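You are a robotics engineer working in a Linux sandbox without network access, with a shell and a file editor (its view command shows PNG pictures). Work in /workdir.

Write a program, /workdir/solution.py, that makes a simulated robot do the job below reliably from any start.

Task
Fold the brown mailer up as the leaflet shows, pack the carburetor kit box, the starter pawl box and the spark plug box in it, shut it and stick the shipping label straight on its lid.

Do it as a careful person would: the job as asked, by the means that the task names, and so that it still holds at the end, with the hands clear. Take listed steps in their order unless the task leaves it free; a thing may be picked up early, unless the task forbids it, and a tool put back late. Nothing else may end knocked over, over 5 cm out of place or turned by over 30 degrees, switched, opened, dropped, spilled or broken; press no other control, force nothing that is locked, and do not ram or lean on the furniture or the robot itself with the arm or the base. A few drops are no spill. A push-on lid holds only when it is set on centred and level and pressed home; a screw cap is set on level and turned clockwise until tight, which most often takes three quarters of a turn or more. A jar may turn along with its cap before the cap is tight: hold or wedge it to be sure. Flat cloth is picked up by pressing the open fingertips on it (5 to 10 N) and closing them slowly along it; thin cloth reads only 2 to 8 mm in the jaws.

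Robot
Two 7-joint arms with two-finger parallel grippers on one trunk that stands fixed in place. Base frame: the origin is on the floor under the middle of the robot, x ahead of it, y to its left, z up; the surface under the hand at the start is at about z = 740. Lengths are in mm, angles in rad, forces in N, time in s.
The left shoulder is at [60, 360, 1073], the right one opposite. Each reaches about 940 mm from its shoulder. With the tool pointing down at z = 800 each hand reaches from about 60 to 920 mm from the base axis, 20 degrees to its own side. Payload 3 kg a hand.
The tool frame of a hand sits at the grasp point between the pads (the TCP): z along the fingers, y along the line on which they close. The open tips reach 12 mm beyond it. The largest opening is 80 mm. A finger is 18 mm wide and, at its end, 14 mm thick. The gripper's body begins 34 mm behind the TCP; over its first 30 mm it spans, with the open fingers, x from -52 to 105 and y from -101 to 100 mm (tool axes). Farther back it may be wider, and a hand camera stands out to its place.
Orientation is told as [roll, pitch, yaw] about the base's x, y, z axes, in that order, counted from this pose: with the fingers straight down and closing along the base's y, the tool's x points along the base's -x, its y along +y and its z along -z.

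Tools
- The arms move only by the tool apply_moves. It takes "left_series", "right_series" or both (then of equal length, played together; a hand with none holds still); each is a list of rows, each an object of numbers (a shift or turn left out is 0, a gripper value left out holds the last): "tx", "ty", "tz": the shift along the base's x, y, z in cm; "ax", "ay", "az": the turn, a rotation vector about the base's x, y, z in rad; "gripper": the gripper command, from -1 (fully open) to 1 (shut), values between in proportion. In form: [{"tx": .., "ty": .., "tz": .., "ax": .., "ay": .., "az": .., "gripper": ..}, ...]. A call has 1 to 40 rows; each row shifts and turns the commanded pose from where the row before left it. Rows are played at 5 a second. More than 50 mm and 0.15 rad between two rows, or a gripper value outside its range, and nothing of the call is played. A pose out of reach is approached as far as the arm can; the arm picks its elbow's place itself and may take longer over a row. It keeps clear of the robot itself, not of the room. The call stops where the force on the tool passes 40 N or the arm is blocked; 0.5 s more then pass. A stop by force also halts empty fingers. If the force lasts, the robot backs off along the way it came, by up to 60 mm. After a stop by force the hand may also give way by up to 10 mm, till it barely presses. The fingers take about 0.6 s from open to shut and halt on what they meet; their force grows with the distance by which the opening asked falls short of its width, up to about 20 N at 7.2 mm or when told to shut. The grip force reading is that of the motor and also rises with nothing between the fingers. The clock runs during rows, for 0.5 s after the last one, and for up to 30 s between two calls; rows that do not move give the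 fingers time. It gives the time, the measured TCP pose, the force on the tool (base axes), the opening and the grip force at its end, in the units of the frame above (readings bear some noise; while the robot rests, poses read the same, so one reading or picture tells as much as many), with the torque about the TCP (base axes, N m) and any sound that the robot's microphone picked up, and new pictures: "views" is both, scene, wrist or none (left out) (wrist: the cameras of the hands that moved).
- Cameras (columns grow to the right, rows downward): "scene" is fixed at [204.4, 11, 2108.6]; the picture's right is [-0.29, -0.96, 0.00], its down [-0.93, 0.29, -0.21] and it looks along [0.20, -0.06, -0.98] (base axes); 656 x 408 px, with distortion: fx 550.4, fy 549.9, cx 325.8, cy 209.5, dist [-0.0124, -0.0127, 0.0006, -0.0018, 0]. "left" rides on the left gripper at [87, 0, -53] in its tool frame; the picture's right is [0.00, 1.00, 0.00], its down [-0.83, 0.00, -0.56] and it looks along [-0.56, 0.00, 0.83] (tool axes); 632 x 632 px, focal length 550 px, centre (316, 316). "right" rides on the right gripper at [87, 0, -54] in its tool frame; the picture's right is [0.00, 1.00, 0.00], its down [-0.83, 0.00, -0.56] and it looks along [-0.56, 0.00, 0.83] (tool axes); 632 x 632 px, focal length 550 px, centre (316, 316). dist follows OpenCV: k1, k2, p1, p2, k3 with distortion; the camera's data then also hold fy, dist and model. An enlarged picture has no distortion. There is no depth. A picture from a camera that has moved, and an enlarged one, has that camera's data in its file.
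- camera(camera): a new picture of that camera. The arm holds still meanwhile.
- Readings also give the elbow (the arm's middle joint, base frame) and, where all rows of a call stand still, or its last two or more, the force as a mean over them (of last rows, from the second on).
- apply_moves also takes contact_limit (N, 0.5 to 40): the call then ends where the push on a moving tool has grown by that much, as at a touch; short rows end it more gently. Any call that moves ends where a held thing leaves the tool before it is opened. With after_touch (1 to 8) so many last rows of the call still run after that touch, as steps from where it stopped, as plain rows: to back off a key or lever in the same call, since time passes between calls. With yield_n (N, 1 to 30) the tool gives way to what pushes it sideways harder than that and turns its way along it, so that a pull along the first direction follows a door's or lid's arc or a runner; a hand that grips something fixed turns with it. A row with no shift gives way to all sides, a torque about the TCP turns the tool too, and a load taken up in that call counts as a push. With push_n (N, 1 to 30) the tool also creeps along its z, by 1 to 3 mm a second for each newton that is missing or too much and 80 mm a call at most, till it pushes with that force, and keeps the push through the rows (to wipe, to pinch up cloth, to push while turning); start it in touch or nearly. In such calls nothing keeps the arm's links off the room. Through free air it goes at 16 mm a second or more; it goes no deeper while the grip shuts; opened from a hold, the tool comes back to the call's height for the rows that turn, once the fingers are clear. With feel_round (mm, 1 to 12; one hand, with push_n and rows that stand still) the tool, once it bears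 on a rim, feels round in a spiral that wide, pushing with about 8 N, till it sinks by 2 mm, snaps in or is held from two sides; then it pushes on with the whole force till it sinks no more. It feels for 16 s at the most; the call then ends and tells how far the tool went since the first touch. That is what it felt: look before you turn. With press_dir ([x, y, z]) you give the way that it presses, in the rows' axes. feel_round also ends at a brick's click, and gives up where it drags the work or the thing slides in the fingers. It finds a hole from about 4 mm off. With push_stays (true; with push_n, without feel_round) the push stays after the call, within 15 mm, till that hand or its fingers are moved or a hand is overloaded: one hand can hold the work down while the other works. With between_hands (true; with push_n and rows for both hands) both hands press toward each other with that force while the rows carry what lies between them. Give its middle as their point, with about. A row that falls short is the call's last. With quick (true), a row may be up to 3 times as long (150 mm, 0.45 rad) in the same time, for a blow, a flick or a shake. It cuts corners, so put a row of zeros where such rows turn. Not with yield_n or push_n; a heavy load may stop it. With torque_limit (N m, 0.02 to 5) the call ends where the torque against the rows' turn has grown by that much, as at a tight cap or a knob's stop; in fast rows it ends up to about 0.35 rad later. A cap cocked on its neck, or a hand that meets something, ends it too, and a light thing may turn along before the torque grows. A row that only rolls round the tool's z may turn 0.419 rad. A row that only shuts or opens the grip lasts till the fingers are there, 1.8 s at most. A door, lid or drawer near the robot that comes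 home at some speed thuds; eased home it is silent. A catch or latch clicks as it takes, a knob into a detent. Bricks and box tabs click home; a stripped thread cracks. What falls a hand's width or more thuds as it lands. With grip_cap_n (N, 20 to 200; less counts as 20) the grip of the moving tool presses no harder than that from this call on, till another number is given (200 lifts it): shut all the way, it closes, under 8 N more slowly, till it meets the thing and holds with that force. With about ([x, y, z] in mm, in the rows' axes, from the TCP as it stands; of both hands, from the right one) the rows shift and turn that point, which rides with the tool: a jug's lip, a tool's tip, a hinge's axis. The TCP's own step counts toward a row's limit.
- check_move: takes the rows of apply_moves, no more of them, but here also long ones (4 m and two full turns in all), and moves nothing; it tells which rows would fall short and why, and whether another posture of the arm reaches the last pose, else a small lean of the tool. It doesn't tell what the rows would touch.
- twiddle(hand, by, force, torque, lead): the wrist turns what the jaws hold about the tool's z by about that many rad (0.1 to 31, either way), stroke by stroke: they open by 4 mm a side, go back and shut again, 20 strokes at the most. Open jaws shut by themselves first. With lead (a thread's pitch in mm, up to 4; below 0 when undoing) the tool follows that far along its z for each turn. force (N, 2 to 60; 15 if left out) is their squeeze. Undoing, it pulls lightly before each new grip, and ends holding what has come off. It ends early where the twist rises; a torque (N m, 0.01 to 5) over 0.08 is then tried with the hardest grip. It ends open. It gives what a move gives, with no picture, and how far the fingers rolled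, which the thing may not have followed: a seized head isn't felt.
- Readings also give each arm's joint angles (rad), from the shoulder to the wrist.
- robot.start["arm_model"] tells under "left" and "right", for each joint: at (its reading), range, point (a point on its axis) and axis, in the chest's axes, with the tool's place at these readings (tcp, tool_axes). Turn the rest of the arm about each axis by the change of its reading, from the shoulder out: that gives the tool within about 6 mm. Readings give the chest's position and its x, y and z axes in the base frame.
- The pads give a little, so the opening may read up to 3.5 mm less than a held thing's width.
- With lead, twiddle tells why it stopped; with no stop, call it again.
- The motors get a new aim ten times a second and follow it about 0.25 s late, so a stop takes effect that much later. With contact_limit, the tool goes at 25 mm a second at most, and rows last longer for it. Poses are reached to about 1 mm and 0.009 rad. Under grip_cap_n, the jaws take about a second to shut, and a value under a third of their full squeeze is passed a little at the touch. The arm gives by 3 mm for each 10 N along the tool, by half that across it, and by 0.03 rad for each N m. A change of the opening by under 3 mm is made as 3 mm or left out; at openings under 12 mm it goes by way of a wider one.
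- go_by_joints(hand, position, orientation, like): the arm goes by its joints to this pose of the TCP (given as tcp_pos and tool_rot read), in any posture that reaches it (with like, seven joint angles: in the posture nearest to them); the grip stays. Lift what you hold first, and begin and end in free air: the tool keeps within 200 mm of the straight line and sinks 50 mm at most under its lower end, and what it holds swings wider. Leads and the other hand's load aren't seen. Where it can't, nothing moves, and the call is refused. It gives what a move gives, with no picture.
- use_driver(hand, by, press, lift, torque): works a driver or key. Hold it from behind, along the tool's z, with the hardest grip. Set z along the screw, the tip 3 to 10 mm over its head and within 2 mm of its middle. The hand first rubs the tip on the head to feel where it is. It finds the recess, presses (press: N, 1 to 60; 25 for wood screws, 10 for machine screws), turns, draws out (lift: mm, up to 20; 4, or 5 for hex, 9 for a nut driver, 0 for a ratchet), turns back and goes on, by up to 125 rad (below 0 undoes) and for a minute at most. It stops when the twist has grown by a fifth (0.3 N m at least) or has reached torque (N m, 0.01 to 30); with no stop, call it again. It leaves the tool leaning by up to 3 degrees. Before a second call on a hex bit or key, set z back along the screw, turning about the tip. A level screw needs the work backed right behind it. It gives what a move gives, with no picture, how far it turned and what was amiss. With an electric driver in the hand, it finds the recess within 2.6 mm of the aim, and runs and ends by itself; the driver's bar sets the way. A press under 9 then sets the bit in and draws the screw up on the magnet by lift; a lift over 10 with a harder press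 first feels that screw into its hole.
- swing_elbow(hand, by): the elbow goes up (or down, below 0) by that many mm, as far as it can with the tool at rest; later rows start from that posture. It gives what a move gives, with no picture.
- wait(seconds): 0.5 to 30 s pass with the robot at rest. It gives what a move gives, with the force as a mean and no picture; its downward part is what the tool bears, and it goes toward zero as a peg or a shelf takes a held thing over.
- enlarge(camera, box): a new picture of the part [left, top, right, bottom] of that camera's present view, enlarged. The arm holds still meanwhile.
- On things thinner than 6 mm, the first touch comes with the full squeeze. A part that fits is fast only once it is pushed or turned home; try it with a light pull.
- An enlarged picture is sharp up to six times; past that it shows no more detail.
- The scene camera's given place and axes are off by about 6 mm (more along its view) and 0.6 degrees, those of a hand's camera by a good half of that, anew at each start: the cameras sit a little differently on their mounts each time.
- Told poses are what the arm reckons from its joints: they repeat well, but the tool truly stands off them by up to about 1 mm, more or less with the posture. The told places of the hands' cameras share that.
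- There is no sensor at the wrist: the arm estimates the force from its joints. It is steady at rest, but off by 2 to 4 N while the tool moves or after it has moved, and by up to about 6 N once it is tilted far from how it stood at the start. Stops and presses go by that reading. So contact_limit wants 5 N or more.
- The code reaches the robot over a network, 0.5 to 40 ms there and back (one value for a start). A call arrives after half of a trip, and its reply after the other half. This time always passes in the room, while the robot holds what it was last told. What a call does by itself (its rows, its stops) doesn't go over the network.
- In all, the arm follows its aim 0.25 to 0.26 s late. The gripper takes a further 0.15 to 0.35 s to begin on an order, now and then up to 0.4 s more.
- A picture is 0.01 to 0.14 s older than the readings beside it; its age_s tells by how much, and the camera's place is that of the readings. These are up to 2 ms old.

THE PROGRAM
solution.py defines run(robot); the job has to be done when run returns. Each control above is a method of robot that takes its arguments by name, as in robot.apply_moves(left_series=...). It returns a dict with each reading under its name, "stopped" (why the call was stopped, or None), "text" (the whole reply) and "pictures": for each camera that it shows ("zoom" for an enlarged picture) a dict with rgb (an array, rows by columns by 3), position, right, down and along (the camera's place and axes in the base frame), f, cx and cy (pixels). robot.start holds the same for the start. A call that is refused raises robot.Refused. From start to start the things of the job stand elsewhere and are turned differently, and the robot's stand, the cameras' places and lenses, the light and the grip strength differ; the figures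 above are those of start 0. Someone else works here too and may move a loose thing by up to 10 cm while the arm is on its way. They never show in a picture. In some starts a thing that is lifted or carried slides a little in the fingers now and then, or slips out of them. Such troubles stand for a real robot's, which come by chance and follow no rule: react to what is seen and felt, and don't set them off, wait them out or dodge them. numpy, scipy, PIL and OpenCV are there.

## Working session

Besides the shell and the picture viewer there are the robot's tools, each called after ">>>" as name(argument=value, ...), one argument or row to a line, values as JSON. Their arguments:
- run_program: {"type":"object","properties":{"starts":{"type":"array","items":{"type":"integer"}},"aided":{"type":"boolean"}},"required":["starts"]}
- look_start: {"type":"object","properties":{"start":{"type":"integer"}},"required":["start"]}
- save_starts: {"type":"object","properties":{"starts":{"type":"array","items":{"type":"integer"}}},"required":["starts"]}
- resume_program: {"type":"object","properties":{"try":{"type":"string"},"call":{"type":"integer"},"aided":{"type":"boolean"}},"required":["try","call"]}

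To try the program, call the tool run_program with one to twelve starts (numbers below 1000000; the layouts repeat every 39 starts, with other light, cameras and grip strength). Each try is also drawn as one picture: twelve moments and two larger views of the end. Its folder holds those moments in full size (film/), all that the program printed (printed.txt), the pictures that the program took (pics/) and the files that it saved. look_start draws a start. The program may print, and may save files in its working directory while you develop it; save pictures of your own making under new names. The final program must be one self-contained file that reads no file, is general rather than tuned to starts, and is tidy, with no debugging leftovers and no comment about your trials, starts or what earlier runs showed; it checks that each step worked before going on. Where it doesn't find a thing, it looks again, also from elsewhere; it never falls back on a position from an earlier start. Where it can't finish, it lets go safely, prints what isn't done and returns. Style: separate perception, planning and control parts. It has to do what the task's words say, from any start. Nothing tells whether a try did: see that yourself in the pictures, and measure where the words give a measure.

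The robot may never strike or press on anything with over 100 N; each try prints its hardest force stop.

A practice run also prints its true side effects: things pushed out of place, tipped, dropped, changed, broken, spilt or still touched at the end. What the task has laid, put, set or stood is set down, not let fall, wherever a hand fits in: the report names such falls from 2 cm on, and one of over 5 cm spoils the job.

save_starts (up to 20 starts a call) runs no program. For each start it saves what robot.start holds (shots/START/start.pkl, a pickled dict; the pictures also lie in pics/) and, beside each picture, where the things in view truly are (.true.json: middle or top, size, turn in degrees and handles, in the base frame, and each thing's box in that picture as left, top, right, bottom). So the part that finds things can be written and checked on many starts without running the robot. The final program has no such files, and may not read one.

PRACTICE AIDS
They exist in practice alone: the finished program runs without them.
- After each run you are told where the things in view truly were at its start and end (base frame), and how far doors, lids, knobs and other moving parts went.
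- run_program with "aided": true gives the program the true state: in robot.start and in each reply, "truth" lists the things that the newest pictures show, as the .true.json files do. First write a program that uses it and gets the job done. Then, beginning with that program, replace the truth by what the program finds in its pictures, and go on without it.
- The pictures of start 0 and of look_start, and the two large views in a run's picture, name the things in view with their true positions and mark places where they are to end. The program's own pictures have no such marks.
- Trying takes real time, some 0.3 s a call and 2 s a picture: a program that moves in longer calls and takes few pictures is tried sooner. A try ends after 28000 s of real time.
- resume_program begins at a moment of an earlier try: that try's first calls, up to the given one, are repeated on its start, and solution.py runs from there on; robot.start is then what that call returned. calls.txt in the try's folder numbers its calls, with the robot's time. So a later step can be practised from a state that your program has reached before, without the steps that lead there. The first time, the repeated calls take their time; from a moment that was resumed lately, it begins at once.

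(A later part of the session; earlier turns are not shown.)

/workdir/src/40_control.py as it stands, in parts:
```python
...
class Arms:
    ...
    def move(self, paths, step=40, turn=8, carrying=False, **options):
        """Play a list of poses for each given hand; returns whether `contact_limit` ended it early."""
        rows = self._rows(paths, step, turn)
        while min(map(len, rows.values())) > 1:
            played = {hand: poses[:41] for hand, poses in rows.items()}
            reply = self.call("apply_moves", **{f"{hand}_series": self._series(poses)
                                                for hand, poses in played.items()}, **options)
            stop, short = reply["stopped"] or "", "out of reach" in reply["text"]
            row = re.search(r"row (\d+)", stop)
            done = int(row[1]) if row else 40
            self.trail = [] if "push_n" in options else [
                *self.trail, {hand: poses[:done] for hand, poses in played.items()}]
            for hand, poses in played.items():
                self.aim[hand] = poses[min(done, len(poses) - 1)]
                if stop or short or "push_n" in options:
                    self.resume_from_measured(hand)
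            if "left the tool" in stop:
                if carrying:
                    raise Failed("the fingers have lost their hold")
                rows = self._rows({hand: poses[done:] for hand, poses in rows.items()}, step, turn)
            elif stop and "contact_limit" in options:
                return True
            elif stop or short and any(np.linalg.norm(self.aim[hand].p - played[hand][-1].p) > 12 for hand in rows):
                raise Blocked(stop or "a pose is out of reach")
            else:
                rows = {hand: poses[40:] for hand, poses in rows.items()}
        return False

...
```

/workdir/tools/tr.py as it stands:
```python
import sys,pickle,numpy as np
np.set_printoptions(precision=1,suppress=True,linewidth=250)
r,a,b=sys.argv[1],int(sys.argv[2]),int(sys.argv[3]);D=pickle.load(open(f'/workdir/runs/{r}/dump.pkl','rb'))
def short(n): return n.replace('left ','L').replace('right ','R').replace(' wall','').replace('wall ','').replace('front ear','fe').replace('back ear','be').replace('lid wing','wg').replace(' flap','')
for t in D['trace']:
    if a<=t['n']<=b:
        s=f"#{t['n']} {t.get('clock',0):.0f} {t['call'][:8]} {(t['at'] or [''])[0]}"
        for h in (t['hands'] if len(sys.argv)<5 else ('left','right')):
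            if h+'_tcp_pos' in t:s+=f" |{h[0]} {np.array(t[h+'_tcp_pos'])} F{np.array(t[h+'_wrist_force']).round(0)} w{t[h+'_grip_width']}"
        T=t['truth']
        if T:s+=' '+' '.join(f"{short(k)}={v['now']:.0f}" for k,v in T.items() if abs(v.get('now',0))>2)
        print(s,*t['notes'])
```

```bash
cd /workdir; f(){ echo "== $1"; python3 tools/tr.py 070_start$1 $2 $3 b | grep -v " camera\| enlarge" | sed 's/apply_mo //;s/lid=-2.//' | cut -c1-215; }; f 2 259 264; f 23 294 299; f 24 288 295; f 24 263 270;  f 27 233 239; f 14 305 312
```

```text
== 2
#260 415 roll_side:1913 |l [449.7  68.2 819.4] F[-1. -0.  2.] w52.7 |r [ 469.2 -157.   812.2] F[ 4. -2. 13.] w79.4 Ltop=65 Linner=12 Louter=90 Lbe=90 Lfe=90 Rbe=89 Rfe=90
#261 417 roll_side:1916 |l [449.6  68.3 819.1] F[-1.  0.  2.] w52.7 |r [ 475.4 -158.9  900.9] F[ 1. -1. -2.] w79.6 Ltop=67 Linner=10 Louter=90 Lbe=90 Lfe=90 back=83 front=84 Rbe=87
#262 420 roll_side:1917 |l [449.5  73.7 781.6] F[-1.  2.  4.] w23.9 |r [ 475.3 -158.6  900.8] F[1. 0. 0.] w79.6 Linner=71 Louter=90 Ltop=88 Lfe=90 Lbe=90 front=84 back=84 Rbe=87
#263 422 lock_side:1891 |l [450.1  80.7 782.2] F[ 0. -2.  1.] w15.4 |r [ 475.4 -158.4  900.8] F[-0.  0. -0.] w79.6 Linner=95 Louter=90 Ltop=75 Lfe=90 Lbe=90 front=84 back=84 Rbe=86
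#264 425 back_off:1617 |l [449.6  73.7 781.1] F[-0.  2. -0.] w23.5 |r [ 475.5 -158.4  900.7] F[-0.  0. -0.] w79.6 Linner=88 Louter=89 Ltop=73 Lfe=89 Lbe=89 front=84 back=83 Rbe=86
== 23
#295 493 roll_side:1913 |l [402.8  83.8 820. ] F[ 2. -1.  0.] w52.6 |r [ 412.5 -143.1  811.9] F[-1. -3. 14.] w79.8 Ltop=65 Linner=12 Louter=90 Lfe=90 Lbe=90 Rbe=90 Rfe=89
#296 495 roll_side:1916 |l [402.8  83.8 819.7] F[ 2. -1.  0.] w52.6 |r [ 423.5 -146.1  901.6] F[ 1. -1.  0.] w80.0 Ltop=66 Linner=10 Louter=90 Lbe=90 Lfe=90 back=83 front=85 Rbe=87 
#297 498 roll_side:1917 |l [403.6  89.1 781.6] F[ 0. -3.  1.] w23.8 |r [ 423.5 -145.9  901.4] F[ 2. -1.  1.] w80.0 Linner=72 Louter=90 Ltop=88 Lbe=90 Lfe=90 back=84 front=85 Rbe=87 
#298 500 lock_side:1891 |l [403.5  95.7 782.4] F[ 0. -2.  3.] w15.0 |r [ 423.5 -145.9  901.4] F[ 2. -2.  1.] w80.0 Linner=97 Louter=90 Ltop=74 Lbe=90 Lfe=90 back=84 front=85 Rbe=87 Rfe=89
#299 502 back_off:1617 |l [402.8  88.8 781.4] F[ 1. -2. -2.] w25.6 |r [ 423.5 -146.   901.4] F[ 2. -2.  1.] w80.0 Linner=91 Louter=89 Ltop=68 Lbe=89 Lfe=89 back=83 front=84 Rbe=87 Rfe=89
== 24
#289 478 raise_side:1870 |l [427.  203.2 792.1] F[-0.  3.  0.] w2.9 |r [ 493.2 -132.9  791.1] F[ 2. -6. -0.] w35.3 Lfe=90 Linner=100 front=87 Louter=90 Ltop=79 Lbe=90 back=87
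#290 480 raise_side:1873 |l [427.3 191.2 787.5] F[0. 3. 0.] w2.9 |r [ 492.7 -122.8  790.9] F[ 0. -3. -0.] w35.8 Lfe=90 Rinner=10 Linner=100 front=88 Ltop=79 Louter=90 Rtop=10 Lbe=90 Router=20 back=87
#291 482 raise_side:1875 |l [426.8 191.3 787.5] F[-0.  2.  3.] w2.9 |r [492.6 -77.6 836.3] F[-0. -3. -1.] w35.8 Lfe=90 Rinner=10 Linner=100 Rtop=11 front=88 Ltop=79 Louter=90 Lbe=90 Router=48 Rbe=85
#292 487 roll_side:1913 |l [426.8 191.1 787.5] F[1. 2. 1.] w2.9 |r [492.3  38.  818.8] F[-1. -2.  1.] w52.3 Rtop=68 Rinner=11 Lfe=90 Router=90 Rbe=90 Rfe=90 Linner=100 front=87 Louter=90 Ltop=79
#293 490 roll_side:1917 |l [426.7 190.2 787.6] F[ 3. -2. -1.] w2.9 |r [492.2  32.5 781.5] F[-1.  1.  3.] w25.4 Rinner=58 Router=90 Rtop=99 Rbe=90 Rfe=90 Lfe=90 Linner=100 front=86 Louter=90 Ltop=79
#294 493 lock_side:1891 |l [426.6 189.4 787.6] F[ 3. -5.  1.] w2.9 |r [492.1  27.4 782.3] F[-3.  6.  3.] w17.8 Rinner=82 Router=89 Rtop=85 Rbe=90 Rfe=89 Lfe=90 Linner=100 front=86 Louter=90 Ltop=79
#295 495 back_off:1617 |l [426.8 190.7 787.3] F[ 2. -2.  1.] w2.9 |r [492.8  32.3 781.3] F[-1.  1.  2.] w26.9 Rinner=76 Router=88 Rtop=82 Rbe=89 Rfe=89 Lfe=90 Linner=100 front=86 Louter=90 Ltop=79
== 24
#264 442 roll_side:1913 |l [494.2 203.6 819.8] F[2. 1. 4.] w52.6 |r [512.6 -21.6 812.2] F[-4. -1. 13.] w79.7 Ltop=64 Linner=11 Louter=90 Lbe=90 Lfe=90 Rbe=88 Rfe=90
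#265 444 roll_side:1916 |l [494.2 203.5 819.3] F[2. 1. 4.] w52.8 |r [523.8 -23.2 901.1] F[-1.  1. -1.] w79.9 Ltop=66 Linner=10 Louter=90 Lbe=90 Lfe=90 back=83 front=83 Rbe=86
#266 446 roll_side:1917 |l [494.3 209.4 781.2] F[-1. -1.  3.] w23.3 |r [523.6 -23.  900.8] F[-1. -0. -1.] w79.9 Linner=76 Louter=90 Ltop=85 Lbe=90 Lfe=90 back=84 front=84 Rbe=86
#267 449 lock_side:1891 |l [494.4 216.3 781.8] F[-1. -0.  5.] w9.1 |r [523.6 -23.1 900.8] F[-1. -0. -1.] w79.9 Linner=112 Louter=90 Ltop=67 Lbe=90 Lfe=90 back=83 front=84 Rbe=86
#268 451 lock_side:1895 |l [494.8 216.6 775.3] F[-0.  3. 18.] w9.4 |r [523.2 -23.  901.4] F[-1.  0. -1.] w79.9 Linner=107 Louter=90 Ltop=73 Lbe=90 Lfe=90 back=83 front=84 Rbe=85
#269 452 lock_side:1896 |l [494.9 215.5 774.6] F[ 0.  3. 14.] w12.5 |r [523.3 -23.1 901.3] F[-1.  0. -1.] w79.9 Linner=100 Louter=90 Ltop=79 Lbe=90 Lfe=90 back=84 front=84 Rbe=85
#270 456 lock_side:1897 |l [486.  290.3 902.7] F[ 0. -2.  2.] w30.5 |r [523.5 -23.1 901.1] F[ 0.  1. -1.] w79.9 Ltop=79 Rbe=85 Louter=90 Linner=100 Lfe=90 Rfe=90 Lbe=90  heard: click, click
== 27
#234 391 roll_side:1913 |l [405.2  81.4 819.5] F[ 0. -1.  4.] w52.9 |r [ 424.4 -143.9  812.1] F[-2. -2. 14.] w79.4 Ltop=65 Linner=12 Louter=90 Lfe=90 Lbe=90 Rbe=88 Rfe=89
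#235 393 roll_side:1916 |l [405.2  81.7 819.1] F[-1. -1.  3.] w52.8 |r [ 434.2 -146.2  902.2] F[-1.  0. -0.] w79.7 Ltop=66 Linner=11 Louter=90 Lfe=90 Lbe=90 front=84 back=83 Rbe=85
#236 396 roll_side:1917 |l [406.3  87.6 781.6] F[-0. -1.  1.] w25.7 |r [ 434.1 -146.   902.1] F[-2.  1. -0.] w79.7 Linner=69 Louter=90 Ltop=88 Lfe=90 Lbe=90 front=84 back=84 Rbe=85
#237 399 lock_side:1891 |l [405.8  94.1 782.5] F[-1. -2.  3.] w9.1 |r [ 434.3 -145.8  902.1] F[-1.  1. -0.] w79.7 Linner=113 Louter=90 Ltop=67 Lfe=90 Lbe=90 front=84 back=83 Rbe=85
#238 401 lock_side:1895 |l [406.2  94.2 775.7] F[ 0.  1. 18.] w9.4 |r [ 434.  -145.9  902.2] F[-2.  1. -0.] w79.7 Linner=105 Louter=90 Ltop=75 Lfe=90 Lbe=90 front=84 back=83 Rbe=85
#239 402 lock_side:1896 |l [406.3  92.9 774.8] F[-2.  4. 15.] w12.3 |r [ 434.1 -145.8  902.2] F[-2.  0. -0.] w79.7 Linner=99 Louter=90 Ltop=81 Lfe=91 Lbe=91 front=86 back=86 Rbe=85 heard: click, click
== 14
#306 493 raise_side:1870 |l [392.6 133.9 792.2] F[-1.  2. -1.] w2.8 |r [ 451.7 -203.3  790.3] F[ 1. -5.  1.] w35.6 Lfe=90 Linner=100 Louter=90 Ltop=80 front=88 Lbe=90 back=88 Rfe=89
#307 494 raise_side:1873 |l [391.9 122.2 788.1] F[-1.  2. -2.] w2.8 |r [ 451.2 -194.9  790.5] F[ 0. -2. -1.] w36.0 Lfe=90 Rinner=9 Linner=100 Ltop=80 Louter=90 front=88 Rtop=10 Lbe=90 Router=18 back=88 Rbe=86
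#308 497 raise_side:1875 |l [391.5 121.9 787.7] F[ 0.  1. -2.] w2.8 |r [ 452.  -149.6  836.9] F[-1. -3.  1.] w36.3 Lfe=90 Rinner=12 Linner=100 Rtop=12 Louter=90 Ltop=80 front=87 Lbe=90 Router=45 Rbe=86 Rfe=89
#309 502 roll_side:1913 |l [391.7 121.7 787.7] F[0. 0. 1.] w2.8 |r [453.5 -33.7 819.2] F[0. 0. 1.] w52.7 Rtop=68 Rinner=11 Lfe=90 Router=90 Rfe=90 Rbe=90 Linner=100 front=86 Louter=90 Ltop=80 Lbe=90
#310 505 roll_side:1917 |l [391.6 121.2 787.6] F[ 1. -2. -1.] w2.8 |r [453.6 -38.6 781.6] F[1. 1. 3.] w23.2 Rinner=61 Router=90 Rtop=99 Rbe=90 Rfe=91 Lfe=90 Linner=100 front=86 Louter=90 Ltop=80 Lbe=90
#311 507 lock_side:1891 |l [391.5 121.1 787.5] F[-0. -3. -1.] w2.8 |r [454.1 -45.8 783.1] F[-1.  1.  6.] w9.3 Rinner=108 Router=90 Rtop=72 Rbe=90 Rfe=90 Lfe=90 Linner=100 front=86 Louter=90 Ltop=80 Lbe=90
#312 510 lock_side:1895 |l [391.7 121.2 787.5] F[ 1. -3. -1.] w2.8 |r [454.6 -45.8 775.4] F[ 1. -1. 17.] w9.6 Rinner=98 Router=90 Rtop=82 Rbe=90 Rfe=90 Lfe=90 Linner=100 front=86 Louter=90 Ltop=80 Lbe=90 heard: clic
```

```bash
cd /workdir; f(){ echo "== $1"; python3 tools/tr.py 070_start$1 $2 $3 b | grep -v " camera\| enlarge" | sed 's/apply_mo //;s/lid=-2.//' | cut -c1-215; }; f 23 345 361; f 24 328 333; f 2 263 275 | cut -c1-190;
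```

```text
== 23
#345 561 raise_side:1870 |l [429.3 250.6 790.7] F[ 2. -2. -1.] w35.8 |r [357.5 -79.5 792.9] F[ 2. -0.  1.] w2.9 Rfe=89 front=85 Router=11 Rbe=87 Ltop=45 Louter=51 back=72 Lfe=89 Linner=58
#346 562 raise_side:1873 |l [429.7 242.9 790.6] F[ 0. -1. -3.] w35.8 |r [357.4 -69.3 787.8] F[0. 0. 0.] w2.9 Rfe=89 front=85 Ltop=45 Rbe=87 Louter=51 Linner=58 Lfe=89 Lbe=85 back=72
#347 565 raise_side:1875 |l [428.4 197.9 836.2] F[ 1. -1. -4.] w35.8 |r [357.2 -69.2 787.9] F[0. 0. 0.] w2.9 Rfe=89 front=85 Ltop=45 Linner=58 Louter=51 Rbe=87 Lbe=85 Lfe=89
#348 570 roll_side:1909 |l [429.4 230.9 808.5] F[-1. -1. -0.] w35.8 |r [357.2 -69.2 787.9] F[ 1. -2.  1.] w2.9 Rfe=89 front=85 Ltop=45 Rbe=87 Louter=51 Linner=58 Lbe=85 Lfe=89 back=72
#349 572 unpinch:1548 |l [429.3 230.9 808.5] F[-0. -1. -2.] w35.8 |r [349.4 -68.9 881.4] F[ 1. -1. -0.] w29.9 Ltop=45 Rfe=89 Louter=51 Linner=58 front=85 Lbe=85 Lfe=89 Rbe=87
#350 574 square_back_wall:1880 |l [428.9 230.9 808.7] F[-1. -0. -2.] w35.8 |r [349.3 -68.9 881.6] F[ 1. -1.  0.] w80.0 Ltop=45 Rfe=89 Louter=51 Linner=58 front=85 Lfe=89 Lbe=85 Rbe=87
#351 577 go_by_jo square_back_wall:1880 |l [429.  230.8 808.7] F[ 0. -0. -1.] w35.8 |r [ 450.6 -144.7  879.7] F[-0. -1.  1.] w80.0 Ltop=45 Rbe=87 Louter=51 Linner=58 Rfe=89 Lfe=89 Lbe=85
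#352 578 go_by_jo square_back_wall:1880 |l [429.  231.4 809. ] F[ 1. -2. -1.] w35.8 |r [ 466.4 -144.5  855.9] F[ 2. -0.  1.] w80.0 Rbe=87 Ltop=45 Louter=51 Linner=58 Rfe=89 Lfe=89 Lbe=85
#353 579 square_back_wall:1881 |l [429.1 231.4 808.9] F[ 1. -2. -1.] w35.8 |r [ 466.4 -145.   828.8] F[ 2. -3.  2.] w80.0 Rbe=87 Ltop=45 Rfe=89 Louter=51 Linner=58 Lfe=89 Lbe=85
#354 581 square_back_wall:1882 |l [428.9 231.3 809. ] F[ 1. -2. -1.] w35.8 |r [ 465.7 -144.5  818.8] F[-1. -3. 13.] w79.8 Rbe=88 Ltop=45 Rfe=89 Louter=51 Linner=58 Lfe=89 Lbe=85
#355 583 square_back_wall:1884 |l [429.  231.3 809. ] F[ 1. -2. -1.] w35.8 |r [ 448.5 -143.3  811.9] F[ 4. -4. 12.] w79.8 Rbe=90 Rfe=89 Ltop=45 Louter=50 Linner=58 Lbe=88 Lfe=89
#359 589 roll_side:1913 |l [427.5  83.5 826.8] F[-3. 12. 26.] w52.2 |r [ 448.2 -143.2  811.8] F[ 5. -5. 14.] w79.6 Linner=18 Ltop=94 Rbe=90 Lfe=98 Louter=56 Rfe=89
#360 591 roll_side:1916 |l [427.9  81.9 826.7] F[-1.  8. 24.] w51.4 |r [ 453.9 -145.4  901.3] F[ 2. -2.  1.] w80.0 Linner=13 Ltop=98 Lfe=95 Louter=56 back=92 front=85  Rbe=87 Rfe=89
#361 592 roll_side:1917 |l [428.7  82.6 824.8] F[ 0. -1. -1.] w54.5 |r [ 454.7 -145.4  901.1] F[ 1. -1.  1.] w80.0 Linner=22 Ltop=90 Lfe=90 Louter=46 front=85 back=78 Rbe=87 Rfe=89  STOP stopped in row 3 (left hand)
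== 24
#328 544 raise_side:1870 |l [424.3 201.5 792.5] F[ 1. -0. -2.] w2.9 |r [ 489.6 -130.9  790.4] F[-0. -2. -0.] w35.8 Lfe=90 Linner=100 Ltop=79 Louter=90 front=89 Lbe=90 Rtop=53 back=88 Router=50 Rfe=90
#329 546 raise_side:1873 |l [424.  190.9 787.3] F[ 2. -0. -1.] w2.9 |r [ 489.7 -122.7  790.5] F[-0. -2. -1.] w35.8 Lfe=90 Linner=100 Ltop=79 Louter=90 front=89 Lbe=90 Rtop=53 Router=50 Rinner=45 back=88
#330 548 raise_side:1875 |l [423.9 190.7 787.3] F[ 2. -0. -0.] w2.9 |r [490.2 -78.2 836.6] F[-0. -1. -1.] w35.8 Lfe=90 Linner=100 Ltop=79 Louter=90 front=89 Rtop=53 Rinner=45 Lbe=90 Router=50
#331 554 roll_side:1913 |l [423.1 191.3 787.5] F[0. 2. 0.] w2.9 |r [492.   35.8 828.7] F[ 0. -8. 24.] w52.6 Rinner=6 Lfe=90 Rtop=99 Router=68 Rfe=92 Linner=100 front=86 Louter=90 Ltop=79
#332 555 roll_side:1917 |l [423.1 192.  787.4] F[ 2.  0. -2.] w2.9 |r [493.1  36.1 828.1] F[-2. -4.  7.] w48.2 Rinner=-2 Lfe=90 Rtop=105 Router=67 Rfe=90 Linner=100 front=86 Louter=90 Ltop=79 STOP stopped in row 4 (
#333 556 back_off:1617 |l [422.9 192.3 787.4] F[ 2.  1. -1.] w2.9 |r [493.7  36.7 828.1] F[-2. -3.  5.] w54.2 Lfe=90 Rtop=103 Router=64 Rfe=86 Linner=100 front=86 Louter=90 Ltop=79 STOP stopped in row 2 (right hand)
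== 2
#263 422 lock_side:1891 |l [450.1  80.7 782.2] F[ 0. -2.  1.] w15.4 |r [ 475.4 -158.4  900.8] F[-0.  0. -0.] w79.6 Linner=95 Louter=90 Ltop=75 Lfe=90 Lbe=90 front=84 back=84 Rbe=86
#264 425 back_off:1617 |l [449.6  73.7 781.1] F[-0.  2. -0.] w23.5 |r [ 475.5 -158.4  900.7] F[-0.  0. -0.] w79.6 Linner=88 Louter=89 Ltop=73 Lfe=89 Lbe=89 front=84 back=83 Rbe=86
#265 429 back_off:1617 |l [450.   68.2 819.2] F[-1.  1. -2.] w51.5 |r [ 475.5 -158.4  900.7] F[1. 1. 0.] w79.6 Linner=56 Ltop=49 Louter=65 Lfe=89 Lbe=85 Rbe=86 front=84 back=78
#266 431 back_off:1617 |l [450.   68.1 819.2] F[-1.  0. -1.] w51.5 |r [ 467.7 -158.   807. ] F[ 0. -0. -0.] w79.6 Linner=55 Ltop=48 Rbe=86 Louter=64 Lfe=89 Lbe=85 Rfe=89
#267 437 back_off:1617 |l [449.3 217.1 808.9] F[-1.  1.  1.] w36.6 |r [ 467.7 -158.3  807.1] F[ 0.  1. -1.] w79.6 Rbe=86 Rfe=89 Ltop=45 back=77 Louter=51 front=84
#268 438 let_go:1599 |l [449.4 217.3 808.9] F[-1.  0.  0.] w36.6 |r [ 467.7 -158.   807.1] F[ 0.  0. -2.] w79.6 Rbe=86 Rfe=89 Ltop=45 back=77 Louter=51 front=84
#269 440 let_go:1601 |l [449.4 217.3 808.8] F[-0.  0.  0.] w36.6 |r [ 458.  -156.3  876.6] F[ 1.  0. -1.] w79.6 Rbe=86 Rfe=89 Ltop=45 Louter=51 Linner=52 
#270 441 let_go:1602 |l [449.4 217.4 808.8] F[-0.  0. -0.] w36.6 |r [ 458.6 -157.2  929.9] F[-0. -0.  0.] w79.6 Ltop=45 Louter=51 Linner=52 Rbe=86 Rfe=89 Lbe=85 Lfe=89 
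#271 443 let_go:1599 |l [449.4 217.4 808.8] F[-0.  0.  0.] w60.5 |r [ 458.6 -157.   929.6] F[-0. -0.  1.] w79.6 Ltop=45 Louter=51 Linner=52 Rbe=86 Rfe=89 Lbe=85 Lfe=89 
#272 444 let_go:1601 |l [450.1 242.  875.1] F[ 1.  0. -2.] w60.5 |r [ 458.5 -156.9  929.7] F[-0.  0.  0.] w79.6 Rbe=86 Rfe=89 Ltop=45  Linner=52 Louter=51
#273 445 let_go:1602 |l [449.9 241.6 930.5] F[-0.  0. -2.] w60.5 |r [ 458.4 -156.7  929.8] F[ 1.  0. -0.] w79.6 Rbe=86 Rfe=89  Ltop=45 back=77
#274 448 go_by_jo go_round:1526 |l [449.9 241.6 930.2] F[-0.  0. -1.] w60.5 |r [ 471.6 -281.1  928.6] F[1. 1. 0.] w79.6 Ltop=45 Rbe=86 Linner=52 Rfe=89 Louter=51
#275 449 go_by_jo go_round:1526 |l [449.8 241.7 930.2] F[-1. -0. -1.] w60.5 |r [ 484.  -267.   927.5] F[ 0. -1.  0.] w79.6 Rbe=86 Ltop=45 Linner=52 Rfe=89 Louter=51
```

```bash
cd /workdir; for s in 14 20 27; do echo == $s; awk '/--- 11 /{p=1} p' runs/070_start$s/log.txt | sed 's/(the readings are.*//;s/Rfe.*Rinner=[0-9]*//;s/Lfe.*Linner=[0-9]*//' | cut -c1-160 | head -32; done
```

```text
== 14
#321 524s --- 11 pack the carburetor kit box
#336 540s true 436.0 -40.0 -90.4 front=88 back=85 lid=-26  
#357 565s true 435.7 -40.5 -90.5 front=89 back=89 lid=-26  
#357 565s --- 12 pack the starter pawl box
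#377 589s true 435.7 -40.0 -90.5 front=89 back=89 lid=-26  
#377 589s --- 13 pack the spark plug box
#399 614s true 435.7 -40.0 -90.5 front=89 back=89 lid=-26  
#399 614s --- 14 fold the left lid wing in
#425 658s true 438.0 -41.0 -90.0 front=89 back=89 lid=-26   Lwg=87
#425 658s --- 15 fold the right lid wing in
#450 697s true 439.0 -41.3 -90.0 front=89 back=89 lid=-26  Rwg=87  Lwg=87
#450 697s --- 16 fold the tuck flap
#474 727s true 439.3 -40.5 -89.5 front=90 back=90 lid=-29 tuck=62  Rwg=87  Lwg=87
#474 727s --- 17 shut the lid
#490 754s true 411.0 -10.1 -75.0 front=90 back=90 lid=79 tuck=90  Rwg=-30  Lwg=89
#490 754s FAILED the lid stays open
#500 762s true 411.3 -10.0 -75.0 front=89 back=91 lid=79 tuck=99  Rwg=-30  Lwg=89
#500 762s --- 17 shut the lid
#514 780s ['shut_lid:1992'] STOP stopped in row 11 (left hand): the force on the tool passed its limit at 52 N 
#514 780s FAILED stopped in row 11 (left hand): the force on the tool passed its limit at 52 N 
== 20
#336 560s --- 11 pack the carburetor kit box
#350 577s true 438.2 98.5 -90.6 front=88 back=89 lid=-25  
#368 606s ['set_down:1572'] STOP stopped in row 19 (left hand): the force on the tool changed by as much as was asked; the commanded pose now lies on the row's 
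#372 609s true 438.3 98.0 -90.6 front=89 back=89 lid=-25  
#372 609s --- 12 pack the starter pawl box
#395 636s true 438.3 98.5 -90.6 front=89 back=89 lid=-25  
#395 636s --- 13 pack the spark plug box
#416 662s true 438.3 98.0 -90.6 front=89 back=89 lid=-25  
#416 662s --- 14 fold the left lid wing in
#443 705s true 439.0 98.3 -90.6 front=89 back=89 lid=-25   Lwg=87
#443 705s --- 15 fold the right lid wing in
#467 742s true 439.0 98.3 -90.6 front=89 back=89 lid=-25  Rwg=87  Lwg=87
#467 742s --- 16 fold the tuck flap
#491 774s true 439.7 98.0 -90.6 front=90 back=90 lid=-27 tuck=62  Rwg=87  Lwg=87
#491 774s --- 17 shut the lid
#497 786s ['shut_lid:1994'] STOP stopped in row 18 (left hand): the force on the tool passed its limit at 40 N 
#497 786s FAILED stopped in row 18 (left hand): the force on the tool passed its limit at 40 N 
#498 788s ['back_off:1617'] STOP stopped in row 6 (right hand): the held thing left the tool; the commanded pose is now the measured one
#514 809s true 431.0 77.0 -95.1 front=90 back=90 tuck=83  Rwg=86  Lwg=46
#514 809s --- 17 shut the lid
#527 825s ['shut_lid:1992'] STOP stopped in row 11 (left hand): the force on the tool passed its limit at 40 N 
#527 825s FAILED stopped in row 11 (left hand): the force on the tool passed its limit at 40 N 
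== 27
#274 460s --- 11 pack the carburetor kit box
#291 487s true 391.0 -22.0 -90.0 front=88 back=85 lid=-22  
#312 514s true 390.7 -22.5 -90.0 front=89 back=90 lid=-27  
#312 514s --- 12 pack the starter pawl box
#337 546s true 390.7 -21.5 -90.0 front=89 back=90 lid=-27  
#337 546s --- 13 pack the spark plug box
#358 573s true 390.7 -22.0 -90.0 front=89 back=90 lid=-27  
#358 573s --- 14 fold the left lid wing in
#385 616s true 393.0 -22.0 -90.0 front=89 back=90 lid=-27   Lwg=87
#385 616s --- 15 fold the right lid wing in
#410 656s true 393.0 -22.3 -90.0 front=89 back=90 lid=-27  Rwg=88  Lwg=87
#410 656s --- 16 fold the tuck flap
#435 688s true 392.7 -21.5 -89.5 front=90 back=90 lid=-28 tuck=63  Rwg=88  Lwg=87
#435 688s --- 17 shut the lid
#441 701s ['shut_lid:1994'] STOP stopped in row 18 (left hand): the force on the tool passed its limit at 43 N 
#441 701s FAILED stopped in row 18 (left hand): the force on the tool passed its limit at 43 N 
#457 722s true 384.0 -1.4 -87.1 front=90 back=90 tuck=82  Rwg=44  Lwg=87
#457 722s --- 17 shut the lid
#472 740s ['shut_lid:1994'] STOP stopped in row 3 (right hand): the held thing left the tool; the commanded pose is now the measured one
#473 743s ['shut_lid:1994'] STOP stopped in row 13 (right hand): the force on the tool passed its limit at 50 N 
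#473 743s FAILED stopped in row 13 (right hand): the force on the tool passed its limit at 50 N 
#474 746s ['back_off:1617'] STOP stopped in row 13 (right hand): the held thing left the tool; the commanded pose is now the measured one
```

```bash
cd /workdir; f(){ echo "== $1"; python3 tools/tr.py 070_start$1 $2 $3 b | grep -v " camera\| enlarge" | sed -E 's/apply_mo //;s/[LR](fe|be|outer|top|inner)=[0-9]+ ?//g' | cut -c1-200; }; f 14 466 490; f 20 492 498; f 27 436 442; sed -n '1988,1998p' solution.py
```

```text
== 14
#466 713 pinch_flap:1933 |l [575.2   2.1 949.4] F[-1. -2.  2.] w49.9 |r [ 434.1 -150.9  816. ] F[-3. -1. 18.] w59.8 Rwg=87 lid=-27 Lwg=87 front=89 back=90
#467 715 pinch_flap:1934 |l [575.2   1.6 949.3] F[-1. -1.  1.] w2.8 |r [ 434.1 -151.   816. ] F[-3. -0. 19.] w59.8 Rwg=87 lid=-28 Lwg=87 front=89 back=90
#468 719 fold_flap:1976 |l [543.8   1.2 911.3] F[2. 1. 4.] w2.8 |r [ 434.2 -151.   816. ] F[-3. -0. 18.] w59.8 tuck=109 Lwg=87 lid=-41 Rwg=87 front=90 back=89
#469 723 wait fold_flap:1978 |l [543.7   1.3 911.2] F[2. 2. 4.] w2.8 |r [ 434.3 -151.   816. ] F[-3. -1. 18.] w59.8 tuck=109 Lwg=87 lid=-42 Rwg=87 front=90 back=89
#470 725 fold_flap:1979 |l [544.3   1.5 939.7] F[1. 3. 0.] w2.8 |r [ 434.2 -151.1  815.9] F[ 0. -2. 17.] w59.8 tuck=69 Lwg=87 lid=-35 Rwg=87 front=90 back=90
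#471 727 fold_flap:1981 |l [514.   -7.4 984.2] F[ 1.  1. -1.] w35.6 |r [ 434.2 -151.1  815.9] F[ 1. -2. 17.] w59.8 tuck=62 Rwg=87 Lwg=87 front=90 lid=-29 back=90
#475 728 shut_lid:1990 |l [514.1  -8.1 984.6] F[ 1.  0. -0.] w59.8 |r [ 434.2 -151.1  815.9] F[ 0. -2. 18.] w59.8 tuck=62 Rwg=87 Lwg=87 front=90 lid=-29 back=90
#476 730 go_by_jo shut_lid:1990 |l [529.9 -19.5 997.5] F[-0. -0.  0.] w59.8 |r [ 434.2 -151.1  815.9] F[-0. -1. 19.] w59.8 tuck=62 Rwg=87 front=90 back=90 lid=-29 Lwg=87
#477 732 go_by_jo shut_lid:1990 |l [588.2 -23.9 981.9] F[-1. -2.  1.] w59.8 |r [ 434.2 -151.1  815.8] F[-0. -1. 18.] w59.8 tuck=62 Rwg=87 front=90 back=90 lid=-29 Lwg=87
#478 733 go_by_jo shut_lid:1990 |l [585.7 -24.2 956.5] F[-1.  0.  0.] w59.8 |r [ 434.2 -150.8  815.8] F[ 0. -0. 17.] w59.8 tuck=62 Rwg=87 lid=-29 front=90 back=90 Lwg=87
#479 736 shut_lid:1992 |l [511.2 -25.2 922.7] F[ 1. -1.  5.] w38.1 |r [ 434.2 -150.9  815.8] F[ 0. -1. 18.] w59.8 tuck=112 lid=-11 Rwg=87 Lwg=87 front=90 back=91
#480 742 shut_lid:1994 |l [399.5 -25.6 836. ] F[-1.  1.  4.] w43.7 |r [ 433.9 -151.4  795.8] F[ 1. -3. -1.] w59.8 tuck=135 lid=64 front=90 Rwg=-53 Lwg=88 back=91
#481 744 shut_lid:1998 |l [378.6 -26.  825.6] F[ 0. -1.  4.] w55.8 |r [ 434.  -151.4  795.7] F[ 1. -3. -2.] w59.8 lid=84 tuck=95 front=89 Rwg=-67 Lwg=89 back=91
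#482 745 shut_lid:1999 |l [378.2 -25.9 818.4] F[ 0. -2.  6.] w55.8 |r [ 434.  -151.3  795.9] F[ 1. -3. -0.] w59.8 lid=90 tuck=90 Rwg=-53 front=89 back=91 Lwg=89
#483 747 shut_lid:2000 |l [378.9 -25.5 891.6] F[-1. -1. -2.] w55.5 |r [ 434.1 -151.3  795.7] F[ 2. -2. -0.] w59.8 Rwg=-30 lid=79 tuck=99 front=89 Lwg=89
#484 749 shut_lid:2001 |l [378.6 -25.9 891.6] F[-0. -1. -1.] w55.5 |r [ 434.3 -150.3  875.3] F[ 3. -2. -2.] w59.8 Rwg=-30 lid=79 tuck=99 front=89 Lwg=89
#485 751 go_by_jo stand_by:1521 |l [432.5 113.9 913. ] F[-1. -2. -0.] w55.5 |r [ 434.3 -149.8  875.6] F[ 3. -2.  1.] w59.8 Rwg=-30 Lwg=89 
#486 752 go_by_jo stand_by:1521 |l [469.8 211.7 926.7] F[ 1. -2. -0.] w55.5 |r [ 434.4 -149.6  875.5] F[ 1. -2. -1.] w59.8 Rwg=-30 lid=79 tuck=99 front=89 back=91 
#487 754 go_by_jo stand_by:1521 |l [469.7 210.6 927.3] F[-0. -1.  1.] w55.5 |r [ 487.6 -291.5  926.9] F[1. 1. 0.] w59.8 Rwg=-30 Lwg=89 
== 20
#492 775 shut_lid:1990 |l [435.4 206.1 816.6] F[-1.  2. 19.] w59.8 |r [513.6  64.2 984.3] F[-0. -0.  2.] w59.8 tuck=62 Lwg=87 Rwg=87 front=90 lid=-27 back=90
#493 777 go_by_jo shut_lid:1990 |l [435.4 206.  816.6] F[-2.  2. 19.] w59.8 |r [ 533.9   78.8 1000.5] F[-2.  1. -1.] w59.8 tuck=62 Lwg=87 front=90 back=90 lid=-27 Rwg=87
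#494 778 go_by_jo shut_lid:1990 |l [435.4 206.2 816.6] F[-1.  2. 17.] w59.8 |r [582.8  81.6 961.8] F[-1.  2. -2.] w59.8 tuck=62 Lwg=87 lid=-27 front=90 back=90 Rwg=87
#495 779 go_by_jo shut_lid:1990 |l [435.4 206.  816.6] F[-1.  2. 20.] w59.8 |r [580.7  81.5 957.5] F[-0.  1. -2.] w59.8 tuck=62 Lwg=87 lid=-27 front=90 back=90 Rwg=87
#496 782 shut_lid:1992 |l [435.4 206.4 816.6] F[-1.  0. 20.] w59.8 |r [507.9  82.4 922.8] F[-1.  1.  3.] w38.1 tuck=111 lid=-10 Lwg=87 Rwg=87 front=90 back=91
#497 786 shut_lid:1994 |l [436.2 207.7 814.7] F[-1. -1. -1.] w59.8 |r [422.2  84.5 886. ] F[-1. -1.  4.] w41.9 tuck=145 lid=16 Lwg=29 Rwg=86 back=91 STOP stopped in row 18 (left hand): the force on th
#498 788 back_off:1617 |l [436.4 207.9 813.5] F[ 0. -1. -2.] w59.8 |r [429.4  83.5 887.7] F[-2.  2.  3.] w42.2 tuck=147 lid=15 Lwg=29 Rwg=86 back=91 STOP stopped in row 6 (right hand): the held thing 
== 27
#436 689 shut_lid:1990 |l [467.9  10.9 984.3] F[ 2. -1. -1.] w59.8 |r [ 387.8 -130.5  816.2] F[ 0.  1. 17.] w59.5 tuck=63 Rwg=88 Lwg=87 front=90 lid=-28 back=90
#437 691 go_by_jo shut_lid:1990 |l [483.6  -0.8 997.1] F[ 0.  0. -2.] w59.8 |r [ 387.8 -130.6  816.2] F[-0.  2. 17.] w59.5 tuck=63 Rwg=88 front=90 back=90 lid=-28 Lwg=87
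#438 693 go_by_jo shut_lid:1990 |l [541.1  -5.4 981.9] F[-0. -1.  0.] w59.8 |r [ 387.8 -130.6  816.2] F[-1.  1. 18.] w59.5 tuck=63 Rwg=88 front=90 back=90 lid=-28 Lwg=87
#439 693 go_by_jo shut_lid:1990 |l [537.7  -5.8 956.7] F[-0.  0.  1.] w59.8 |r [ 387.8 -130.6  816.2] F[ 1.  2. 18.] w59.5 tuck=63 Rwg=88 lid=-28 front=90 back=90 Lwg=87
#440 697 shut_lid:1992 |l [464.5  -6.1 923. ] F[0. 0. 4.] w38.0 |r [ 387.8 -130.6  816.2] F[ 1.  2. 17.] w59.5 tuck=111 lid=-11 Rwg=88 Lwg=87 front=90 back=91
#441 701 shut_lid:1994 |l [373.2 -10.2 883.7] F[1. 3. 2.] w41.6 |r [ 386.7 -132.8  813.7] F[-3.  0. 10.] w59.8 tuck=144 lid=19 Rwg=22 Lwg=87 back=91 STOP stopped in row 18 (left hand): the force on th
#442 705 back_off:1617 |l [464.5  -5.8 920.7] F[-1.  0.  1.] w39.0 |r [ 388.  -132.7  813. ] F[-0. -0.  0.] w59.8 tuck=113 lid=-4 Rwg=44 Lwg=87 front=90 back=90
        if self.arms.force(holder)[2] < 9:
            self.hold_rim(holder)
        self.arms.travel(hand, peg(frame, lid.at(85), flap, 25, 60), peg(frame, lid, flap, 25, 45),
                         peg(frame, lid, flap, 25, 20), swivel=40)
        self.arms.go(hand, *[peg(frame, lid.at(lid.slope + turned), angle, loose) for turned, angle, loose in
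                             ((0, flap, 25), (4, 85, 16), (10, 100, 8), (18, 112, 2))], step=8)
        self.arms.go(hand, *[peg(frame, lid.at(slope), 112) for slope in (100, 110, 120, 130, 140, 150, 155, 160)],
                     step=9)
        pegged = self.arms.aim[hand]
        _, v, z = frame.local(pegged.p + pegged.axes @ vec(0, -SIDE[hand] * pegged.width / 2, TIP))
        self.arms.go(hand, on_lid(frame, v - 3, z - 3, 24), on_lid(frame, -28, 80, 10), on_lid(frame, -32, 72), step=4)
```

View /workdir/runs/070_start14/film.png

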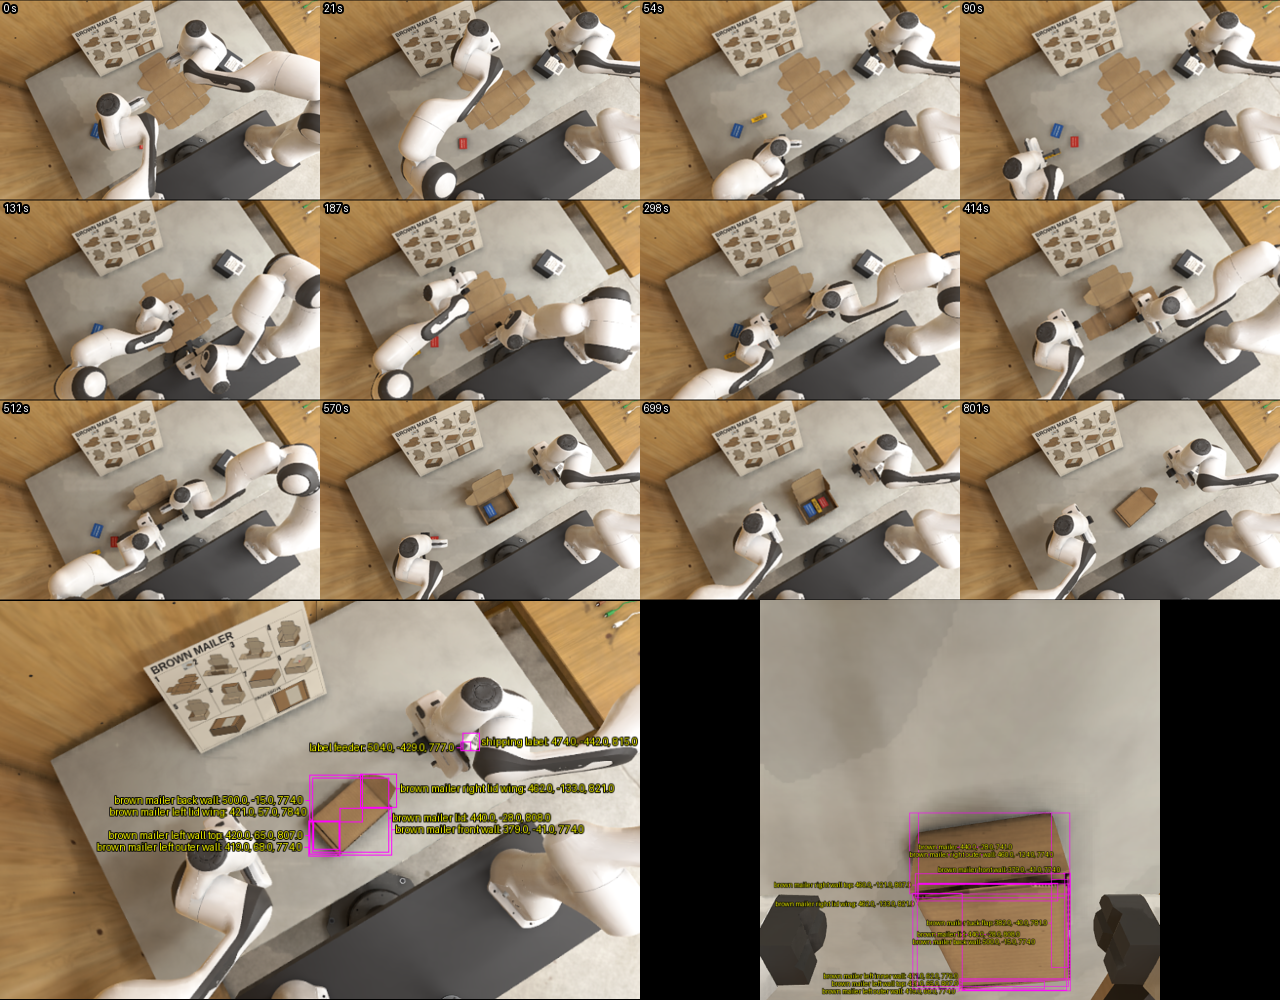

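```bash
cd /workdir; f(){ echo "== $1"; python3 tools/tr.py 070_start$1 $2 $3 $4 | grep -v " camera\| enlarge" | sed -E 's/apply_mo //;s/[LR](fe|be|outer|top|inner)=-?[0-9]+ ?//g' | cut -c1-${5:-200}; }; for s in 32 23 34 35; do echo == $s; awk '/--- 5 /{p=1} !p' runs/070_start$s/log.txt | sed 's/(the readings are.*//' | cut -c1-170 | head -32; done; grep -n -B1 -A3 "hold\|rim" runs/062*/solution.py | grep -n "95\|96\|97" | head
```

```text
== 32
#0 0s --- 0 find the things
#28 40s --- 1 slide the blank to the table's edge
#50 72s true 477.6 -108.7 -90.6 
#57 80s true 413.6 -5.2 -89.3 
#62 85s true 414.0 -5.0 -89.4 
#69 91s true 408.0 8.4 -90.1 
#69 91s --- 2 fold the front wall up
#93 130s true 406.7 9.7 -90.0 front=84 Rfe=-8 Lfe=-8
#93 130s --- 3 raise the lid
#104 140s true 406.3 9.0 -90.6 front=85 Rfe=-8 Lfe=-8
#105 143s ['raise_lid:1804'] STOP stopped in row 11 (right hand): the held thing left the tool; the commanded pose is now the measured one
#107 149s ['raise_lid:1807'] STOP stopped in row 13 (right hand): the force on the tool passed its limit at 52 N 
#107 149s FAILED stopped in row 13 (right hand): the force on the tool passed its limit at 52 N 
#108 150s ['back_off:1617'] STOP stopped in row 3 (right hand): the force on the tool passed its limit at 43 N 
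#125 170s true 417.0 6.7 -91.1 front=85 Rfe=-8 Lfe=-8
#125 170s --- 3 raise the lid
#139 186s true 404.7 9.0 -91.1 front=85 Rfe=-8 Lfe=-8
#140 189s ['raise_lid:1804'] STOP stopped in row 12 (right hand): the held thing left the tool; the commanded pose is now the measured one
#142 195s ['raise_lid:1807'] STOP stopped in row 13 (right hand): the force on the tool passed its limit at 56 N 
#142 195s FAILED stopped in row 13 (right hand): the force on the tool passed its limit at 56 N 
#145 204s ['back_off:1617'] STOP stopped in row 12 (right hand): the force on the tool passed its limit at 41 N 
== 23
#0 0s --- 0 find the things
#27 40s --- 1 slide the blank to the table's edge
#48 77s ['set_down:1572'] STOP stopped in row 12 (left hand): the force on the tool changed by as much as was asked; the commanded pose now lies on the row's line, as far
#58 92s true 490.4 164.5 -128.8 
#65 101s true 405.0 16.8 -94.0 
#70 103s true 405.0 16.8 -94.0 
#77 109s true 402.0 1.4 -91.0 
#77 109s --- 2 fold the front wall up
#102 150s true 401.3 2.3 -91.1 front=84 Rfe=-8 Lfe=-8
#102 150s --- 3 raise the lid
#113 159s true 400.3 1.3 -91.7 front=85 Rfe=-8 Lfe=-8
#121 180s ['press:1534'] STOP stopped in row 1 (right hand): the force on the tool passed its limit at 40 N 
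#121 180s FAILED stopped in row 1 (right hand): the force on the tool passed its limit at 40 N 
#138 203s true 399.0 2.0 -92.2 front=85 Rfe=-8 Lfe=-8
#138 203s --- 3 raise the lid
#151 218s true 398.3 1.0 -92.9 front=85 Rfe=-8 Lfe=-8
#165 254s true 396.0 2.0 -92.9 front=84 back=42 Rfe=-8 Lfe=-8
#165 254s --- 4 fold the back wall up
#179 296s true 396.0 2.0 -92.9 front=84 back=75 lid=-22 Rfe=-8 Lfe=-8
== 34
#0 0s --- 0 find the things
#28 41s --- 1 slide the blank to the table's edge
#37 52s true 598.9 -59.9 -6.4 
#44 62s true 507.0 -14.5 -68.8 
#49 66s true 506.9 -14.7 -68.8 
#52 72s ['stroke:1692'] STOP stopped in row 5 (left hand): the force on the tool passed its limit at 40 N 
#52 72s FAILED stopped in row 5 (left hand): the force on the tool passed its limit at 40 N 
#64 84s true 501.9 -1.6 -81.9 
#64 84s --- 1 slide the blank to the table's edge
#71 91s true 501.9 -1.6 -81.9 
#78 98s true 503.7 3.9 -87.8 
#78 98s --- 2 fold the front wall up
#102 137s true 502.3 5.0 -87.7 front=83 Rfe=-6 Lfe=-6
#102 137s --- 3 raise the lid
#114 148s true 473.7 4.3 -90.6 front=85 Rfe=-6 Lfe=-6
#128 185s true 472.7 6.3 -91.1 front=83 back=42 Rfe=-6 Lfe=-6
#128 185s --- 4 fold the back wall up
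#129 187s ['fold_back_wall:1827'] STOP stopped in row 8 (right hand): the force on the tool passed its limit at 40 N 
#129 187s FAILED stopped in row 8 (right hand): the force on the tool passed its limit at 40 N 
#148 222s true 454.0 23.7 -83.1 front=83 back=42 Rfe=-6 Lfe=-6
#148 222s --- 4 fold the back wall up
#160 244s ['fold_back_wall:1827'] STOP stopped in row 6 (right hand): the force on the tool passed its limit at 40 N 
#160 244s FAILED stopped in row 6 (right hand): the force on the tool passed its limit at 40 N 
#163 249s ['let_go:1601'] left hand out of reach, approached as far as the arm can: row 4 (row 4: the arm is stretched; short by 8.0 mm and 0.0 ra
== 35
#0 0s --- 0 find the things
#28 40s --- 1 slide the blank to the table's edge
#38 54s ['pick_box:1737'] STOP stopped in row 6 (left hand): the force on the tool changed by as much as was asked; the commanded pose now lies on the row's line, as far 
#47 60s ['pick_box:1737'] STOP stopped in row 6 (left hand): the force on the tool changed by as much as was asked; the commanded pose now lies on the row's line, as far 
#53 66s ['pick_box:1737'] STOP stopped in row 6 (left hand): the force on the tool changed by as much as was asked; the commanded pose now lies on the row's line, as far 
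#60 73s ['pick_box:1737'] STOP stopped in row 6 (left hand): the force on the tool changed by as much as was asked; the commanded pose now lies on the row's line, as far 
#66 79s ['pick_box:1737'] STOP stopped in row 6 (left hand): the force on the tool changed by as much as was asked; the commanded pose now lies on the row's line, as far 
#67 80s FAILED the fingers do not get hold of the carburetor kit box
#79 92s true 560.0 -1.0 -102.0 
#79 92s --- 1 slide the blank to the table's edge
#89 106s ['pick_box:1737'] STOP stopped in row 6 (left hand): the force on the tool changed by as much as was asked; the commanded pose now lies on the row's line, as far
#95 112s ['pick_box:1737'] STOP stopped in row 6 (left hand): the force on the tool changed by as much as was asked; the commanded pose now lies on the row's line, as far
#101 118s ['pick_box:1737'] STOP stopped in row 6 (left hand): the force on the tool changed by as much as was asked; the commanded pose now lies on the row's line, as fa
#108 125s ['pick_box:1737'] STOP stopped in row 6 (left hand): the force on the tool changed by as much as was asked; the commanded pose now lies on the row's line, as fa
#114 131s ['pick_box:1737'] STOP stopped in row 6 (left hand): the force on the tool changed by as much as was asked; the commanded pose now lies on the row's line, as fa
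#115 132s FAILED the fingers do not get hold of the carburetor kit box
3:195-    F=here(b).of(h);b.go(h,[F(u,v,120,t,lean,w),F(u,v,40,t,lean,w)],step=30);b.go(h,F(u,v,22,t,lean,w),step=9)
4:196-    kw=dict(push_n=n,push_stays=True,press_dir=[0,0,-1])
5:197-    b.stay(h,14,**kw);f=b.force(h)
26:388-    P=lambda z:F(95.5,-5,z,90,(22,0),60,(-9,0,TIP))
32:397-    G,D=wing(b,'left',tau);b.card(F,lid=-22,wingL=90,**BOX);b.go('right',[flap_pinch(G,D,tau,30,40)]*4+[flap_pinch(G,D,tau,90,40),flap_pinch(G,D,tau,100,40)+G.d(120,-30,0)],step=25,views='both');rep(b,'let go')
```

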